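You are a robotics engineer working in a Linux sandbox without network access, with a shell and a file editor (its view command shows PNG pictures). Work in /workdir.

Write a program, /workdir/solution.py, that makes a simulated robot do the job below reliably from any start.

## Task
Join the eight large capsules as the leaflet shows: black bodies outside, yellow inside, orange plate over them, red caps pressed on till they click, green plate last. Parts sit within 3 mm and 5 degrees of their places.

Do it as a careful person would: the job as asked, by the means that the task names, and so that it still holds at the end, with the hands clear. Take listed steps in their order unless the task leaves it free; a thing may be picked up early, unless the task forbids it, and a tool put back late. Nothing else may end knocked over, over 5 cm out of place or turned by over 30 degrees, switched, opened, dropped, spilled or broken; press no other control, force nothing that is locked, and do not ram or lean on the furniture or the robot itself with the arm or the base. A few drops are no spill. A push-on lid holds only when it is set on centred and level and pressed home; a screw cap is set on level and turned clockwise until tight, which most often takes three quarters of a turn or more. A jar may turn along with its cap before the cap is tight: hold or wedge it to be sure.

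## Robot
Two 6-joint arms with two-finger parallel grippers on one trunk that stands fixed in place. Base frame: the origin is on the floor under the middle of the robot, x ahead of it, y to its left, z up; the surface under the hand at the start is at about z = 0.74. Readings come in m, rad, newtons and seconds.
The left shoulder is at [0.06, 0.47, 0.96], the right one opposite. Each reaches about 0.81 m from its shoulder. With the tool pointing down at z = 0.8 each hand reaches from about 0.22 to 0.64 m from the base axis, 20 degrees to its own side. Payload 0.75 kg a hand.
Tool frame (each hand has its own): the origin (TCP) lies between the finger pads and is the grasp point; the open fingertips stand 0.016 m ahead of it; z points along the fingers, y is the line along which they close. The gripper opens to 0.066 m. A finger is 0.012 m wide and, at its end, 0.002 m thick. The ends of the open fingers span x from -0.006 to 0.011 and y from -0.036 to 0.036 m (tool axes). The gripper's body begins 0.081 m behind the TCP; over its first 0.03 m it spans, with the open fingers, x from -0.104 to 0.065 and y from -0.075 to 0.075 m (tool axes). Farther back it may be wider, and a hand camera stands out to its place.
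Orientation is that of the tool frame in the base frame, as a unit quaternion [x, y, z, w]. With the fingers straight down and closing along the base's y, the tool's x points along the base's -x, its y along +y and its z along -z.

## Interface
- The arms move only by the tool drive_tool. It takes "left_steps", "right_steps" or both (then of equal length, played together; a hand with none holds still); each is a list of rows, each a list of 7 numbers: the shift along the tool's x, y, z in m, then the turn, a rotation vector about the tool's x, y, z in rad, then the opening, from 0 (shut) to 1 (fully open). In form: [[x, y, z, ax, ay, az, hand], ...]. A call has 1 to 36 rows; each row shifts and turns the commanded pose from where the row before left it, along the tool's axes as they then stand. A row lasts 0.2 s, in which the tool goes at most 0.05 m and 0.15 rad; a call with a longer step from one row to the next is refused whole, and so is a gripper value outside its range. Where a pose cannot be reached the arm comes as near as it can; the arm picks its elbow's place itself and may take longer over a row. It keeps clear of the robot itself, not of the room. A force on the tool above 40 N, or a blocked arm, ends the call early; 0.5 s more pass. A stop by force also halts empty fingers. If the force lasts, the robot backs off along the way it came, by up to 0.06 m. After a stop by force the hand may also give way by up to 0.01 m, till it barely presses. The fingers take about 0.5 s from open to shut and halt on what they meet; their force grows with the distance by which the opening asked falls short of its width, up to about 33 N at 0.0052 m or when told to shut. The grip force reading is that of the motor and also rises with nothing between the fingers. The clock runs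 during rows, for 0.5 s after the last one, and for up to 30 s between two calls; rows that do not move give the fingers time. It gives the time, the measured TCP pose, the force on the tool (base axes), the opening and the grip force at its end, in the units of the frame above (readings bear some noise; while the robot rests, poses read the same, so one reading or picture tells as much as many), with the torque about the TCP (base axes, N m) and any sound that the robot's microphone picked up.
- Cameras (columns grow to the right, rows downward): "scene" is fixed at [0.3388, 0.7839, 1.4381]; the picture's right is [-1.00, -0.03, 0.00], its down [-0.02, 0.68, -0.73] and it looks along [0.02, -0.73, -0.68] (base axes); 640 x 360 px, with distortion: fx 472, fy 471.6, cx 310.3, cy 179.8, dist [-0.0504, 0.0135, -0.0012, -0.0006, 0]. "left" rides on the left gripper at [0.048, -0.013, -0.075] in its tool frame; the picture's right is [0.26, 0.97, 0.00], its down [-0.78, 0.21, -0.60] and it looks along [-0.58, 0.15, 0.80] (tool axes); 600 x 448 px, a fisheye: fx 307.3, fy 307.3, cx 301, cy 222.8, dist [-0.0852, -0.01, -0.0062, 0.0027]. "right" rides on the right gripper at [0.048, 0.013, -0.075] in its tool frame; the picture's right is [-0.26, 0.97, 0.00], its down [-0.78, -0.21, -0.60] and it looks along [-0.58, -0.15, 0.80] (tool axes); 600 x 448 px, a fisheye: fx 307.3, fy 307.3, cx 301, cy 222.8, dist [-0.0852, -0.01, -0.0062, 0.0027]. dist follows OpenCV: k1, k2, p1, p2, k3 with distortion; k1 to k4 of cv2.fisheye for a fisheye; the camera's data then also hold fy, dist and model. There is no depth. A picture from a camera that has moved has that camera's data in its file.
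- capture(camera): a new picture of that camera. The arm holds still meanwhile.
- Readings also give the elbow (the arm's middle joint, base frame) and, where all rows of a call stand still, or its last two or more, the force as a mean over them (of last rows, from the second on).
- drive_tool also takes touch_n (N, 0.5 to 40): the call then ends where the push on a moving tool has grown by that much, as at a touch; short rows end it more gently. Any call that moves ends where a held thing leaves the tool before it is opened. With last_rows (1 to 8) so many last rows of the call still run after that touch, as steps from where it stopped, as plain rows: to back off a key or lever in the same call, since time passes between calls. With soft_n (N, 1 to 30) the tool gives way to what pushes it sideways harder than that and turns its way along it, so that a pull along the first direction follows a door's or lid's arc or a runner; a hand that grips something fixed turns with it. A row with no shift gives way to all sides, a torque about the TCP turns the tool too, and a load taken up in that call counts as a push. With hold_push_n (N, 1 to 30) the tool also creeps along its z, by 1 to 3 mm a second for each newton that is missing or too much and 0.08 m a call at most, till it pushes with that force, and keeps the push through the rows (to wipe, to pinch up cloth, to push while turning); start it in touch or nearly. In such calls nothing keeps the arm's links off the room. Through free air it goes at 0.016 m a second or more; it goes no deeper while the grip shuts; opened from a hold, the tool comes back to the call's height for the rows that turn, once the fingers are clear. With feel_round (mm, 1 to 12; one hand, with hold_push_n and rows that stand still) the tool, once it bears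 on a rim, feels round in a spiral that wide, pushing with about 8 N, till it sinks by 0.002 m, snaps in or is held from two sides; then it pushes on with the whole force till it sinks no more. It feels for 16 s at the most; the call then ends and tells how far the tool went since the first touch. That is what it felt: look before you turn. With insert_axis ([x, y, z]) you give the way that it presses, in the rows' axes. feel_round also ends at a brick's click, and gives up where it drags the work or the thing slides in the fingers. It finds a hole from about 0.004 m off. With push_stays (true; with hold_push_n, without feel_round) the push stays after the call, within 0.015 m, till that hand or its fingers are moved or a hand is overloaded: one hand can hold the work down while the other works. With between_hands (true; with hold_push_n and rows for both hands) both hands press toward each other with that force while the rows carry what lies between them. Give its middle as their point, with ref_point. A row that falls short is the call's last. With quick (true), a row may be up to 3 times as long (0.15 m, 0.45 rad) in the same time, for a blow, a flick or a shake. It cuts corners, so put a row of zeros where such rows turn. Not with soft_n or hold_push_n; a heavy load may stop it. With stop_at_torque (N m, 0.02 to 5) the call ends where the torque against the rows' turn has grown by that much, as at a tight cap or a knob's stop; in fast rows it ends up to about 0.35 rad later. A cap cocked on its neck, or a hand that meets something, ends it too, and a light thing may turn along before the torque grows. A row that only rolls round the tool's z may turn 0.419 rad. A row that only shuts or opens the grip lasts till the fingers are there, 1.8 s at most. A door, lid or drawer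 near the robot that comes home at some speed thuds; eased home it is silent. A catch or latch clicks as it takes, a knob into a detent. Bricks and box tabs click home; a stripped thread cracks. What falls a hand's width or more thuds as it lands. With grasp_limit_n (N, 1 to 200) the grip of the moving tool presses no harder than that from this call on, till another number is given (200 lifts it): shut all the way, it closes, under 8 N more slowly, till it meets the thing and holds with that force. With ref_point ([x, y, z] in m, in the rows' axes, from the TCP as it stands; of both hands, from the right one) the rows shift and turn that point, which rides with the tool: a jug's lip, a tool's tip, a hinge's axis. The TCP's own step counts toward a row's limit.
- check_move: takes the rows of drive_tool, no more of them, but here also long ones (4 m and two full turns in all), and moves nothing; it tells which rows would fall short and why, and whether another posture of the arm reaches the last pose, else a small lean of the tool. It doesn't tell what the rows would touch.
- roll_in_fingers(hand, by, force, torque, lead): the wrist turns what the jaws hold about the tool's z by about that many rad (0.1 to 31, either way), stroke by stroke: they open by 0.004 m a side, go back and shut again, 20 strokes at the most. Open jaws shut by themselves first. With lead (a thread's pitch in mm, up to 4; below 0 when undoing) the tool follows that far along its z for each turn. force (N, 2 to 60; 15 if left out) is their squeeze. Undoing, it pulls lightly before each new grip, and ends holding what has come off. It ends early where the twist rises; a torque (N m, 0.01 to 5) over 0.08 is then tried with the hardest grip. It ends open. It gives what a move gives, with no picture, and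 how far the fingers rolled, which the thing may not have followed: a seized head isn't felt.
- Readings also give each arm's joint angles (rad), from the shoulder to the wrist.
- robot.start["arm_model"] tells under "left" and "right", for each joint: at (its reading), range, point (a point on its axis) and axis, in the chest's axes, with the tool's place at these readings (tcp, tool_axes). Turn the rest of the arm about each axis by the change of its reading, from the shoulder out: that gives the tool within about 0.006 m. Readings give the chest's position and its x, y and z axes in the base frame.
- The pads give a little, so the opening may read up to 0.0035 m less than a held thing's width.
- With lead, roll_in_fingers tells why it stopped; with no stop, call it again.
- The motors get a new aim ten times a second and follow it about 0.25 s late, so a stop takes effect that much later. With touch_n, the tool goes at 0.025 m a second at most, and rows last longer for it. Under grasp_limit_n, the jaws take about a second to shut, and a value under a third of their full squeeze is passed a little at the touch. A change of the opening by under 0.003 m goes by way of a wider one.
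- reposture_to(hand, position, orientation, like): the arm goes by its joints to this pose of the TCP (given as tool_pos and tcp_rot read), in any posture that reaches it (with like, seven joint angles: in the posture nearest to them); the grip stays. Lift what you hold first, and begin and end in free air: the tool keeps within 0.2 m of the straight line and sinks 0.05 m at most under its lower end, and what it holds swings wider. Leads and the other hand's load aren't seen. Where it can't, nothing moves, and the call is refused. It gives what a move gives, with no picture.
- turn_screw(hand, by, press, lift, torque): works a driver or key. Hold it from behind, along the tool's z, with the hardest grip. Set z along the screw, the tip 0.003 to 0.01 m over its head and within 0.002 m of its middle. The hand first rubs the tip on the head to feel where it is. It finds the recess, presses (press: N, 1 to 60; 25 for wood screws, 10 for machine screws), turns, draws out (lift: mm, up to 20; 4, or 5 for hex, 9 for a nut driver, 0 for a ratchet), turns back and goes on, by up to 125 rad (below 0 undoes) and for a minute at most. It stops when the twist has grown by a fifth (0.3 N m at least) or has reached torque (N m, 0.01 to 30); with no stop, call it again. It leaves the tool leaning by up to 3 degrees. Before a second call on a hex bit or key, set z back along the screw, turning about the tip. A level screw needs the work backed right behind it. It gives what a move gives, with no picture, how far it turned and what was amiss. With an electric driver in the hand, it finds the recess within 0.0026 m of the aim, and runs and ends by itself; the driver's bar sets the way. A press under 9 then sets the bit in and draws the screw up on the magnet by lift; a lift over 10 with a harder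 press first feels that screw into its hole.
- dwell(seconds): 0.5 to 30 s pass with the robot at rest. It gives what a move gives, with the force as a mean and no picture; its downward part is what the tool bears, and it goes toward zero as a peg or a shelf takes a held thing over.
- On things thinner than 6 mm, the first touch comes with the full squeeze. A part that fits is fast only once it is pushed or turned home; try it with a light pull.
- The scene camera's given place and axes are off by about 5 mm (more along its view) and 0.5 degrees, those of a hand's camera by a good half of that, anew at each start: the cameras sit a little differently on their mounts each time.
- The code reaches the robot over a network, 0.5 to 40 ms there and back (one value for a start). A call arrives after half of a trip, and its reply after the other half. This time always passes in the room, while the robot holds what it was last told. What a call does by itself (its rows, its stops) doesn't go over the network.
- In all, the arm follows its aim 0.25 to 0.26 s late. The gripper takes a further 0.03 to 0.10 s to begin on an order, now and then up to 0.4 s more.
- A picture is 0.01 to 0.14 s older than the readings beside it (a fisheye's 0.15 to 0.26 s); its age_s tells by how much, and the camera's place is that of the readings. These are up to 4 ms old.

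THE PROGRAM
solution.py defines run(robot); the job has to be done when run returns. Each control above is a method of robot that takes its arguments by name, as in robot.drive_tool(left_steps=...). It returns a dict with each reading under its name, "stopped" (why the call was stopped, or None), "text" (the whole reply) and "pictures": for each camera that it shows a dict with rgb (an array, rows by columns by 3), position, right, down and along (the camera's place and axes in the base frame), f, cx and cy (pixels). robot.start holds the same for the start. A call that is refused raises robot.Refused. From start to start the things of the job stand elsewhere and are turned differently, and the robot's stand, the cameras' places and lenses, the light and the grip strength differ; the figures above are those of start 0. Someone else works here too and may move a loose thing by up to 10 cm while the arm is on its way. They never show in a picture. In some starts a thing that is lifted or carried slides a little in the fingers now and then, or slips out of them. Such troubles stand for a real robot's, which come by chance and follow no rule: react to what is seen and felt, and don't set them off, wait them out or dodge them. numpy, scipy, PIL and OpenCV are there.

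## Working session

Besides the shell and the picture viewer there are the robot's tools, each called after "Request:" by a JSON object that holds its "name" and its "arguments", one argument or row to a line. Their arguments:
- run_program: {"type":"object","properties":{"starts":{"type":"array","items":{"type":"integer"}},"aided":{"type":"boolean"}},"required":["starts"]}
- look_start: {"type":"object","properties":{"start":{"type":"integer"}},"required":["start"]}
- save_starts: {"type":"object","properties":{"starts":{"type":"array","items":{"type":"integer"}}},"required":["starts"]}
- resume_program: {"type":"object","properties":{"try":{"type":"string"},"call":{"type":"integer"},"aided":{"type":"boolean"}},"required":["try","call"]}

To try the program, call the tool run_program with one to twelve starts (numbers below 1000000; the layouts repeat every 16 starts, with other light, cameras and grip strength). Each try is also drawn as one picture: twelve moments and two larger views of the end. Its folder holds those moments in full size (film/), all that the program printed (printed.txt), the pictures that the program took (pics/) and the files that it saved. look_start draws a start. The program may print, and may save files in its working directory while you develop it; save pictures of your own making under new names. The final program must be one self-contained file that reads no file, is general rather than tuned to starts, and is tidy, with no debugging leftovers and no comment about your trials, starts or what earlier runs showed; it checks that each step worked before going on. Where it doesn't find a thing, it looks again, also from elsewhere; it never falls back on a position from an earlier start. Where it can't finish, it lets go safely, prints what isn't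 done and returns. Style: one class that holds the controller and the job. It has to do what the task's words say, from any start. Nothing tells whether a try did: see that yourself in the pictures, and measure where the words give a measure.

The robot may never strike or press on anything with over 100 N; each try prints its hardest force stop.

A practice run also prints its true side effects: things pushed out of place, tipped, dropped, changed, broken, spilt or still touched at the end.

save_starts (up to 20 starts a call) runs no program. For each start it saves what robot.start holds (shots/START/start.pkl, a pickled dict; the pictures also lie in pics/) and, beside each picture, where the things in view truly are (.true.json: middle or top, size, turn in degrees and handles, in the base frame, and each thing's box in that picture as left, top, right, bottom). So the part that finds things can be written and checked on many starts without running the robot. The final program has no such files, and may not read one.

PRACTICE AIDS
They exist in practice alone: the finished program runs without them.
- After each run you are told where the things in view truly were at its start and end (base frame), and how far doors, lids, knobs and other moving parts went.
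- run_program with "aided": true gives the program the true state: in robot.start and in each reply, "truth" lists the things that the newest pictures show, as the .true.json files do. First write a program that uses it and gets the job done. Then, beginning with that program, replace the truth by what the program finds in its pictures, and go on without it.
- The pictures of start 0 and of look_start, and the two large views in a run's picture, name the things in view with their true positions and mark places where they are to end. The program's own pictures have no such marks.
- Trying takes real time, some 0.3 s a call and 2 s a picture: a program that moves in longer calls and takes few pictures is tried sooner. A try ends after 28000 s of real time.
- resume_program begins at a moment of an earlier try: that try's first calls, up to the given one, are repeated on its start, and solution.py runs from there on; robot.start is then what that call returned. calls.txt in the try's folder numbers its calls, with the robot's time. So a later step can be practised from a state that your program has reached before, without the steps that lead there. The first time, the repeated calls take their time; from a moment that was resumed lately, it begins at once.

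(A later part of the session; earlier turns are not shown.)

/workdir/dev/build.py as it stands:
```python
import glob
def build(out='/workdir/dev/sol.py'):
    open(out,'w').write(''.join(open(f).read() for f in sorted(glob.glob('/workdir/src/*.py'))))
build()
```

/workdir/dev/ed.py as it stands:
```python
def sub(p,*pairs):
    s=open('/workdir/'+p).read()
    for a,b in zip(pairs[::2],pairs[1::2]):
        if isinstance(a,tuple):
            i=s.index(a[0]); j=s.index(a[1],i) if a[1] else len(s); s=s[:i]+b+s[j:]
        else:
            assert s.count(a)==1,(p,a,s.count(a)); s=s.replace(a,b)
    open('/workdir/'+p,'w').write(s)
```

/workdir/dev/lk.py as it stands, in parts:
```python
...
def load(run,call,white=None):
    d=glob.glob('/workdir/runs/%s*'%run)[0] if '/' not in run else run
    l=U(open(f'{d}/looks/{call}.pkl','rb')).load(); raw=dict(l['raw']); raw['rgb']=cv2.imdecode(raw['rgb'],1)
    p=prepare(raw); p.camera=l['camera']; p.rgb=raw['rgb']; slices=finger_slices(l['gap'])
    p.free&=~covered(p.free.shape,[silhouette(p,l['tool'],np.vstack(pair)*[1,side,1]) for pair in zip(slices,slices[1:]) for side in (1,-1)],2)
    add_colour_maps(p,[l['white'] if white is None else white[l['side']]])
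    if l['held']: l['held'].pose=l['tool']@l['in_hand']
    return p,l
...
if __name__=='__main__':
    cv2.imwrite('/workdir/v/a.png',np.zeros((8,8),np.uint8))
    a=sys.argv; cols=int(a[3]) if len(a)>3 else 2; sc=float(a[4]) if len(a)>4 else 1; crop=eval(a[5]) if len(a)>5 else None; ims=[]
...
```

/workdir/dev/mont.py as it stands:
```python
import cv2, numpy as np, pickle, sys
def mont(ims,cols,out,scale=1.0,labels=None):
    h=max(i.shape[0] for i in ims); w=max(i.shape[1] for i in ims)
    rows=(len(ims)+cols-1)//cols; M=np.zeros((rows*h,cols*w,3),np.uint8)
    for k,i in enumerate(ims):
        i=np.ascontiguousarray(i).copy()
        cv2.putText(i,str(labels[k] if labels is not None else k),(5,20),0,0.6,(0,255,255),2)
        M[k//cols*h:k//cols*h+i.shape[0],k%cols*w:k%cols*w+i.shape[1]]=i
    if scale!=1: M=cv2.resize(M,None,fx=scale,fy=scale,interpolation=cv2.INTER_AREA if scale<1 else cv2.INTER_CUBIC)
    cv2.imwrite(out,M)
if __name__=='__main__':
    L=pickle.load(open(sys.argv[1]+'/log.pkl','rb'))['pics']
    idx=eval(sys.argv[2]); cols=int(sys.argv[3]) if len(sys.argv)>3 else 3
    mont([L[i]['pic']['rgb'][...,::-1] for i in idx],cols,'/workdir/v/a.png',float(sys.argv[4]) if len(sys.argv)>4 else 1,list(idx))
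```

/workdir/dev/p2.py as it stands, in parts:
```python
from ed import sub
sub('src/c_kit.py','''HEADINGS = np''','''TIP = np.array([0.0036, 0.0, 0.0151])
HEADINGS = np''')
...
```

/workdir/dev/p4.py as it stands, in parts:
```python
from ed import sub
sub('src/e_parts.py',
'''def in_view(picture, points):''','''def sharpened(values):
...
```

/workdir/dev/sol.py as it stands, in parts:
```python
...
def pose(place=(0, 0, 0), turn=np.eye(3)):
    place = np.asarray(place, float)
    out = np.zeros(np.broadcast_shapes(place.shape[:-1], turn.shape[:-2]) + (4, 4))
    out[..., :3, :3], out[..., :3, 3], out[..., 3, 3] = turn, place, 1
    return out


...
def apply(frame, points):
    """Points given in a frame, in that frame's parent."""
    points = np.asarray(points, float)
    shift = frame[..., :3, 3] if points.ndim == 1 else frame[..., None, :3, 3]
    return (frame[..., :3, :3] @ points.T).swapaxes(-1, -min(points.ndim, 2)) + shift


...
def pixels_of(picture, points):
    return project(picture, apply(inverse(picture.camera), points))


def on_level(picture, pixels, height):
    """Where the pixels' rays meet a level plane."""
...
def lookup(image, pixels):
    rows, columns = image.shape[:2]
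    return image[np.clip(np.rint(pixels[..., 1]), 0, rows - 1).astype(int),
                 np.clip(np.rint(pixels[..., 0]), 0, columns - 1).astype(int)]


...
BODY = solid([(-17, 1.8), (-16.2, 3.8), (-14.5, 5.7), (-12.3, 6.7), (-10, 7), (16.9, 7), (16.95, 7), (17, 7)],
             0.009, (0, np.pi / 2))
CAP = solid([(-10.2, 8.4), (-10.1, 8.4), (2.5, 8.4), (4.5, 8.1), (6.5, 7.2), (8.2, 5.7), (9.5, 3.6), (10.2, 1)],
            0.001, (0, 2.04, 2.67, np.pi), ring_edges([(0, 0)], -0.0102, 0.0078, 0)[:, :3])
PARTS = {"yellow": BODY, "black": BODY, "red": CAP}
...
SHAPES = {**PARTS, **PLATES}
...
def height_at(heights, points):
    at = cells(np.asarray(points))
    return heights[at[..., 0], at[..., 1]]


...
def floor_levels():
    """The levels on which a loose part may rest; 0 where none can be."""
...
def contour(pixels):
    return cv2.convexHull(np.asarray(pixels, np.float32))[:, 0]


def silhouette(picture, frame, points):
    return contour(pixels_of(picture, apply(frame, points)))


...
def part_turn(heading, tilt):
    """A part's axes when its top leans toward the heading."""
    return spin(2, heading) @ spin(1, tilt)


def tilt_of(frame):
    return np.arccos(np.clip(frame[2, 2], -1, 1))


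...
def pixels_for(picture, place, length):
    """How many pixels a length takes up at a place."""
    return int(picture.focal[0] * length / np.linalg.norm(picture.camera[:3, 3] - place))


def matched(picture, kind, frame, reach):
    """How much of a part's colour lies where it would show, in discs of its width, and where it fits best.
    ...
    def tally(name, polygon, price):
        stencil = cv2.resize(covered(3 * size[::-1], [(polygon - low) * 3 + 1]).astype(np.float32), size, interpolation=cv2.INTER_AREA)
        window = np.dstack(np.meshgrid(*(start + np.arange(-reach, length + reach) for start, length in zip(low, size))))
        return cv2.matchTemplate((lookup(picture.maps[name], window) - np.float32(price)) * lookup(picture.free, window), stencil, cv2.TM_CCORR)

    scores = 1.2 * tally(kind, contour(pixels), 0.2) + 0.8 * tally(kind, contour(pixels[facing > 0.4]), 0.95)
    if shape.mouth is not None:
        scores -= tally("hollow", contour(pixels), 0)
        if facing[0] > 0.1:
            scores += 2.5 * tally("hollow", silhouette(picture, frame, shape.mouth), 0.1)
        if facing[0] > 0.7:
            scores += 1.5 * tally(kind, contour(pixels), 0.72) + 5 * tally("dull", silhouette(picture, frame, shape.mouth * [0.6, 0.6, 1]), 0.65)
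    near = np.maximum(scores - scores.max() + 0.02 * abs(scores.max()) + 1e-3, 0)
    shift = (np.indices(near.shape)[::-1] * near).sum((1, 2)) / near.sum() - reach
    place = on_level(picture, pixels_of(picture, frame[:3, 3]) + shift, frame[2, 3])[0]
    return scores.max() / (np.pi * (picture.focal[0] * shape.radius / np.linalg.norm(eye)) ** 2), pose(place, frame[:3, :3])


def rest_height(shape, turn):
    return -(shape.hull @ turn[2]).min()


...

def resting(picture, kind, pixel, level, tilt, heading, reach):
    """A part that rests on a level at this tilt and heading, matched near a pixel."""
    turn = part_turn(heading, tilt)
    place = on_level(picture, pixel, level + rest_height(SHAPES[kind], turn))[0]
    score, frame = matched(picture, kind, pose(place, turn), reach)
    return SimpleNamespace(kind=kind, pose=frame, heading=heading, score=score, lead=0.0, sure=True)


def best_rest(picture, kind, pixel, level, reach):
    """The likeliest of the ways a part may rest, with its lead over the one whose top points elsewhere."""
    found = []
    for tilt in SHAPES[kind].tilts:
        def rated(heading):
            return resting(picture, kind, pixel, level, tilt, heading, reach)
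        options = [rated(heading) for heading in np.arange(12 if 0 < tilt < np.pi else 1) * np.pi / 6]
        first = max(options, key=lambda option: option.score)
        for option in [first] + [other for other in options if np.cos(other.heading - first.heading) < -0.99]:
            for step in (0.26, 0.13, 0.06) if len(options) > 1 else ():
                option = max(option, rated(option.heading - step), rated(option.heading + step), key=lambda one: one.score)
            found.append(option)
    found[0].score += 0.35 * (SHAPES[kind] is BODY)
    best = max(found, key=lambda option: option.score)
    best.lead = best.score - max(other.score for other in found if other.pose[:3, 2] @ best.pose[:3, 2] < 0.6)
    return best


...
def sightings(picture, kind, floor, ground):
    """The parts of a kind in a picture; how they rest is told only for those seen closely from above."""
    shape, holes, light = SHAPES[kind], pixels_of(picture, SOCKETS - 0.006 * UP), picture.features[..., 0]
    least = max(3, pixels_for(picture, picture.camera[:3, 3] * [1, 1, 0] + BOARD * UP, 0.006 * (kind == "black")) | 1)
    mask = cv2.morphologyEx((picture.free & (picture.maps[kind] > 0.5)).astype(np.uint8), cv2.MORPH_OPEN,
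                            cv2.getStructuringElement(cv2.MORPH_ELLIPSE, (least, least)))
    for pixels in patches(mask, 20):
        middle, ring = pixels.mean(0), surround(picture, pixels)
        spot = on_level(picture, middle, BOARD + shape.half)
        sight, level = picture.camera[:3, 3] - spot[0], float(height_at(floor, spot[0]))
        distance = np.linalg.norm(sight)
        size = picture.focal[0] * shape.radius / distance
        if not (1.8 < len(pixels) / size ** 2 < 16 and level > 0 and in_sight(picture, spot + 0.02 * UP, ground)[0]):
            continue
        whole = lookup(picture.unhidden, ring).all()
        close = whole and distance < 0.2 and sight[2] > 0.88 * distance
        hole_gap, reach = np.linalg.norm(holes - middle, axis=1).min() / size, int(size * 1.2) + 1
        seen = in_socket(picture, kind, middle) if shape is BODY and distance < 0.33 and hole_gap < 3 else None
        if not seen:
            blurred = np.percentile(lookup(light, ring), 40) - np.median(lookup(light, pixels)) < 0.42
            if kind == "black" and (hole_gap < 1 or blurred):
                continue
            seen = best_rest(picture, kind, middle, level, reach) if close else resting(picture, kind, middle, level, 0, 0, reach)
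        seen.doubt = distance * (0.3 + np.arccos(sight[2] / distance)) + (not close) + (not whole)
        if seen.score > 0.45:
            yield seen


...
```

```bash
cd /workdir/dev; cp -r ../src /tmp/src_035; cat > /tmp/e4.py <<'EOF'
from ed import sub
sub('src/e_parts.py','''        if facing[0] > 0.7:
            scores += 1.5 * tally(kind, contour(pixels), 0.72) + 5 * tally("dull", silhouette(picture, frame, shape.mouth * [0.6, 0.6, 1]), 0.65)
''','',
'''def resting(picture, kind, pixel, level, tilt, heading, reach):
    """A part that rests on a level at this tilt and heading, matched near a pixel."""
    turn = part_turn(heading, tilt)
    place = on_level(picture, pixel, level + rest_height(SHAPES[kind], turn))[0]
    score, frame = matched(picture, kind, pose(place, turn), reach)
    return SimpleNamespace(kind=kind, pose=frame, heading=heading, score=score, lead=0.0, sure=True)


def best_rest(picture, kind, pixel, level, reach):
    """The likeliest of the ways a part may rest, with its lead over the one whose top points elsewhere."""
    found = []
    for tilt in SHAPES[kind].tilts:
        def rated(heading):
            return resting(picture, kind, pixel, level, tilt, heading, reach)
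''','''def resting(picture, kind, pixel, level, tilt, heading, side_views=()):
    """A part that rests on a level at this tilt and heading, matched near a pixel and rated in further pictures too."""
    turn = part_turn(heading, tilt)
    place = on_level(picture, pixel, level + rest_height(SHAPES[kind], turn))[0]
    score, frame = matched(picture, kind, pose(place, turn), pixels_for(picture, place, 1.2 * SHAPES[kind].radius) + 1)
    score += sum(matched(view, kind, frame, pixels_for(view, place, 0.004))[0] for view in side_views)
    return SimpleNamespace(kind=kind, pose=frame, heading=heading, score=score, lead=0.0, sure=True)


def best_rest(picture, kind, pixel, level, side_views=()):
    """The likeliest of the ways a part may rest, with its lead over the next.

    From straight above, a cap that is upside down differs from an upright one only by its duller red.
    """
    found = []
    for tilt in SHAPES[kind].tilts:
        def rated(heading):
            return resting(picture, kind, pixel, level, tilt, heading, side_views)
''','''    found[0].score += 0.35 * (SHAPES[kind] is BODY)
''','''    middle = pixels_of(picture, apply(found[0].pose, CAP.mouth * [0.4, 0.4, -0.6]))
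    found[0].score += 0.35 if SHAPES[kind] is BODY else -2 * max(lookup(picture.maps["dull"], middle).mean() - 0.65, 0)
''','best.pose[:3, 2] < 0.6)','best.pose[:3, 2] < 0.93)',
'''        hole_gap, reach = np.linalg.norm(holes - middle, axis=1).min() / size, int(size * 1.2) + 1
''','''        hole_gap = np.linalg.norm(holes - middle, axis=1).min() / size
''','best_rest(picture, kind, middle, level, reach) if close else resting(picture, kind, middle, level, 0, 0, reach)','best_rest(picture, kind, middle, level) if close else resting(picture, kind, middle, level, 0, 0)')
sub('src/c_kit.py','(0, 2.04, 2.67, np.pi)','(0, 2.04, np.pi / 2, 2.67, np.pi)')
EOF
PYTHONPATH=. python /tmp/e4.py; cat > e38.py <<'EOF'
"""evaluate best_rest: single and joint"""
from lk import *
import sol
from multiprocessing import Pool
floor=floor_levels(); np.set_printoptions(precision=2)
def one(o):
    d,c,q,tilt,others=o; p,l=load(d,c); px=pixels_of(p,q); level=float(height_at(floor,q)); s=''
    for c2,sl in [(None,0)]+others:
        b=best_rest(p,'red',px,level,[load(d,c2)[0]] if c2 else [])
        e=np.degrees(tilt_of(b.pose)); s+=' | %d: %s%d h%d %.2f'%(sl,'**' if abs(e-tilt)>12 else '',e,np.degrees(b.heading)%360,b.lead)
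    return '%s %d %d'%(d[-11:],c,tilt)+s
with Pool(2) as P_: print('\n'.join(P_.map(one,sorted(pickle.load(open('pairs.pkl','rb')),key=lambda o:o[3]))))
EOF
time python e38.py
```

```text
024_start10 320 0 | 0: 0 h0 0.17 | 34: 0 h0 0.30 | 31: 0 h0 0.29 | 31: 0 h0 0.29
024_start10 372 0 | 0: 0 h0 0.19 | 32: 0 h0 0.27 | 25: 0 h0 0.38
/024_start3 729 0 | 0: 0 h0 0.11 | 44: 0 h0 0.20
/024_start5 1525 0 | 0: 0 h0 0.17 | 27: 0 h0 0.30
027_start18 254 0 | 0: 0 h0 0.13 | 31: 0 h0 0.21 | 25: 0 h0 0.29 | 27: 0 h0 0.25 | 31: 0 h0 0.22
027_start25 70 0 | 0: 0 h0 0.19 | 27: 0 h0 0.36
030_start26 619 0 | 0: 0 h0 0.27 | 43: 0 h0 0.31
030_start31 513 0 | 0: 0 h0 0.07 | 30: 0 h0 0.15
033_start34 256 0 | 0: 0 h0 0.13 | 31: 0 h0 0.24 | 25: 0 h0 0.28 | 29: 0 h0 0.24 | 28: 0 h0 0.26
033_start35 413 0 | 0: 0 h0 0.20 | 29: 0 h0 0.32
033_start41 398 0 | 0: 0 h0 0.27 | 40: 0 h0 0.30
033_start41 651 0 | 0: 0 h0 0.16 | 33: 0 h0 0.11 | 45: **116 h14 0.11
033_start45 236 0 | 0: 0 h0 0.19 | 32: 0 h0 0.30
034_start58 218 0 | 0: 0 h0 0.12 | 33: 0 h0 0.22 | 41: 0 h0 0.16
035_start69 403 0 | 0: 0 h0 0.25 | 41: 0 h0 0.29 | 43: 0 h0 0.30
035_start78 695 0 | 0: 0 h0 0.05 | 29: 0 h0 0.11 | 37: 0 h0 0.06
033_start45 725 90 | 0: 90 h70 0.06 | 40: 90 h251 0.02
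035_start67 633 90 | 0: 90 h67 0.06 | 59: 90 h67 0.30
035_start67 636 90 | 0: 90 h67 0.06 | 59: 90 h67 0.23
035_start78 557 90 | 0: 90 h142 0.05 | 57: 90 h142 0.32
035_start78 559 90 | 0: 90 h142 0.06 | 57: 90 h142 0.34
035_start78 561 90 | 0: 90 h142 0.06 | 57: 90 h142 0.35
035_start78 563 90 | 0: 90 h142 0.05 | 57: 90 h142 0.43
/024_start3 708 117 | 0: 116 h172 0.24 | 44: 116 h172 0.32 | 67: **90 h352 0.01
/024_start3 729 117 | 0: 116 h190 0.25 | 38: 116 h191 0.40
027_start19 462 117 | 0: 116 h172 0.22 | 45: 116 h172 0.32
027_start19 701 117 | 0: 116 h187 0.24 | 39: 116 h187 0.37
027_start21 655 117 | 0: 116 h187 0.22 | 60: 116 h187 0.21
027_start27 667 117 | 0: 116 h142 0.21 | 58: 116 h142 0.22
027_start29 823 117 | 0: 116 h131 0.23 | 61: 116 h134 0.25
030_start19 453 117 | 0: 116 h172 0.23 | 46: 116 h172 0.33
030_start19 678 117 | 0: 116 h100 0.16 | 63: 116 h97 0.16
033_start35 493 117 | 0: 116 h172 0.23 | 47: 116 h172 0.31
033_start37 561 117 | 0: 116 h79 0.30 | 40: 116 h79 0.59
033_start44 478 117 | 0: 116 h217 0.19 | 59: 116 h217 0.19
033_start45 703 117 | 0: 116 h289 0.20 | 61: 116 h288 0.21
035_start67 490 117 | 0: 116 h172 0.22 | 47: 116 h172 0.31
035_start67 513 117 | 0: 116 h292 0.19 | 60: 116 h285 0.17
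035_start77 684 117 | 0: 116 h281 0.21 | 59: 116 h281 0.22
027_start27 641 153 | 0: 152 h142 0.22 | 34: **180 h0 0.07 | 53: 152 h300 0.38
027_start28 434 153 | 0: 152 h270 0.12 | 26: 152 h262 0.16 | 43: 152 h90 0.18
033_start43 721 153 | 0: 152 h139 0.12 | 23: **180 h0 0.11
035_start75 763 153 | 0: 152 h139 0.13 | 23: **180 h0 0.12
035_start77 658 153 | 0: 152 h93 0.27 | 23: 152 h93 0.13
035_start78 535 153 | 0: 152 h322 0.11 | 39: 152 h319 0.25 | 58: 152 h165 0.22
035_start78 586 153 | 0: 152 h3 0.11 | 45: 152 h341 0.31 | 61: 152 h4 0.16
033_start46 360 155 | 0: 152 h22 0.09 | 28: 152 h26 0.03
/024_start3 325 180 | 0: 180 h0 0.07 | 31: 180 h0 0.12 | 23: 180 h0 0.12
/024_start3 734 180 | 0: 180 h0 0.06 | 30: 180 h0 0.25 | 41: 180 h0 0.35
027_start19 698 180 | 0: **152 h239 0.01 | 35: 180 h0 0.13
030_start19 653 180 | 0: 180 h0 0.01 | 37: 180 h0 0.18
035_start67 589 180 | 0: **152 h59 0.01 | 36: 180 h0 0.34 | 56: 180 h0 0.13
real	0m21.530s
user	0m38.957s
sys	0m0.710s
```

```bash
cd /workdir/dev; cat > e39.py <<'EOF'
from lk import *
floor=floor_levels(); want=[('27_start27',641),('27_start28',434),('33_start43',721),('33_start45',725),('35_start78',535),('33_start46',360),('35_start67',589)]
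rows=[]
for d,c,q,tilt,others in pickle.load(open('pairs.pkl','rb')):
    if (d[-10:],c) not in want: continue
    p,l=load(d,c); b=best_rest(p,'red',pixels_of(p,q),float(height_at(floor,q))); tiles=[]
    for c2 in [c]+[o[0] for o in others]:
        p,l=load(d,c2); px=pixels_of(p,q); r=pixels_for(p,q,0.018); k=150/(2*r)
        cut=lambda im: cv2.resize(cv2.getRectSubPix(im,(2*r,2*r),tuple(map(float,px))),(150,150),interpolation=cv2.INTER_CUBIC)
        t=cut(p.rgb); u=t.copy()
        for pts in (CAP.hull,CAP.mouth): cv2.polylines(u,[np.rint(((silhouette(p,b.pose,pts)-px)*k+74.5)*16).astype(np.int32)],True,(0,255,255),1,cv2.LINE_AA,4)
        m=cut((np.dstack([p.maps['red'],p.maps['hollow'],p.maps['hollow']])*255).astype(np.uint8)); cv2.putText(t,'%d %d'%(c2,tilt),(1,10),0,0.4,(0,0,255),1); tiles+=[t,u,m]
    rows.append(np.hstack(tiles+[tiles[0]*0]*(9-len(tiles))))
cv2.imwrite('/workdir/v/a.png',np.vstack(rows)[...,::-1])
EOF
python e39.py
```

```text
(no output)
```

View /workdir/v/a.png

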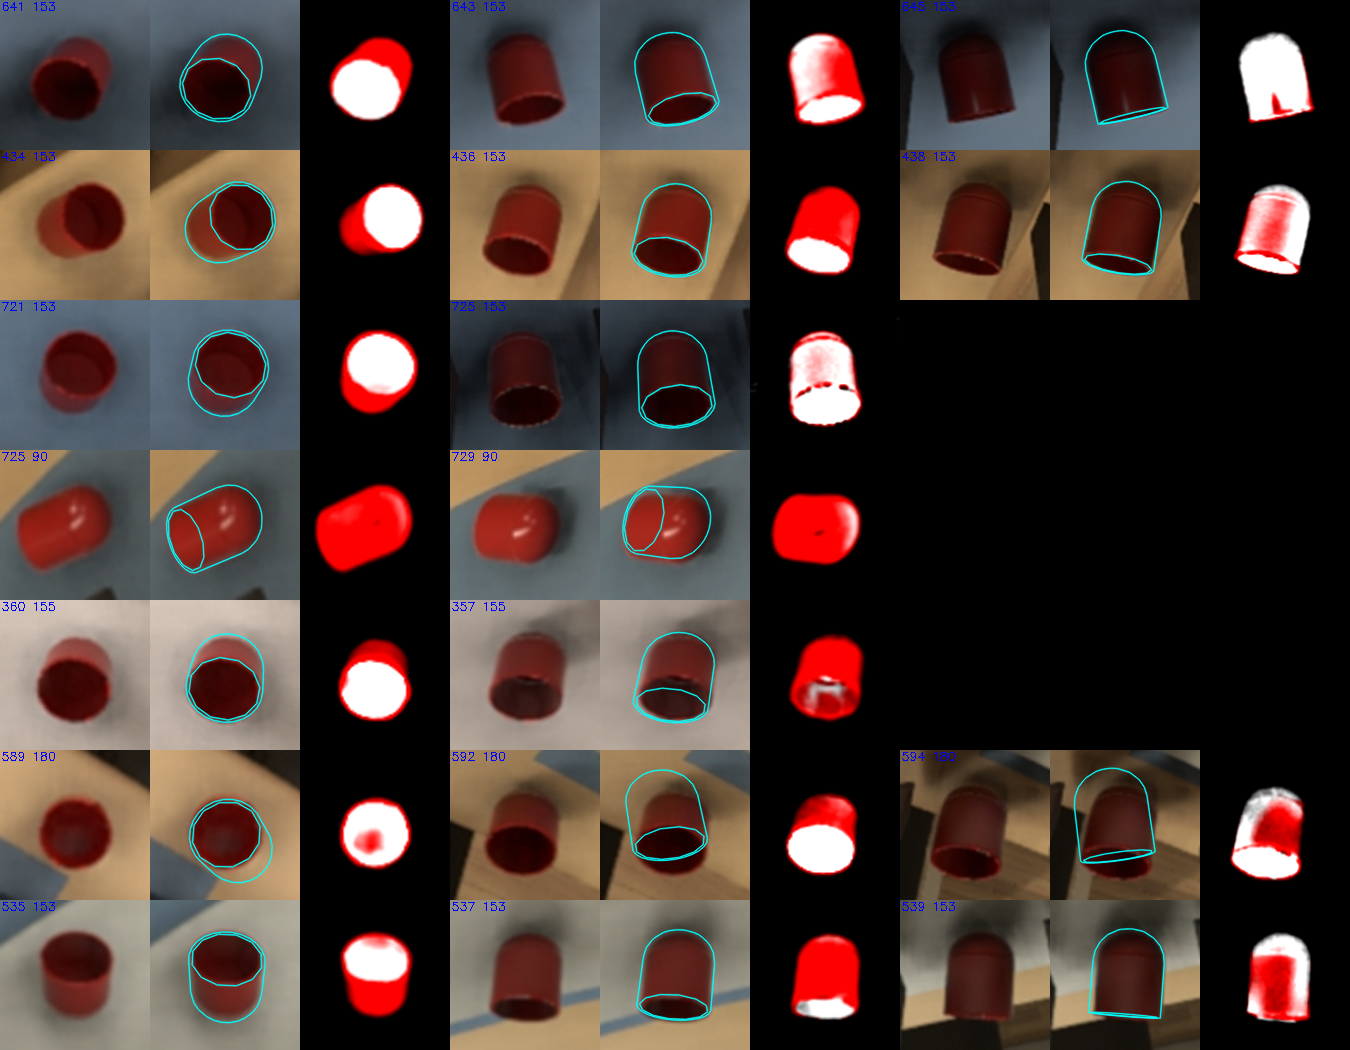

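```bash
cd /workdir; wc -l src/*.py
```

```text
  132 src/a_geometry.py
  210 src/b_vision.py
  107 src/c_kit.py
   91 src/d_room.py
  265 src/e_parts.py
  148 src/f_robot.py
  110 src/g_motion.py
  164 src/h_plan.py
  174 src/i_find.py
  215 src/j_handle.py
  116 src/k_job.py
 1732 total
```

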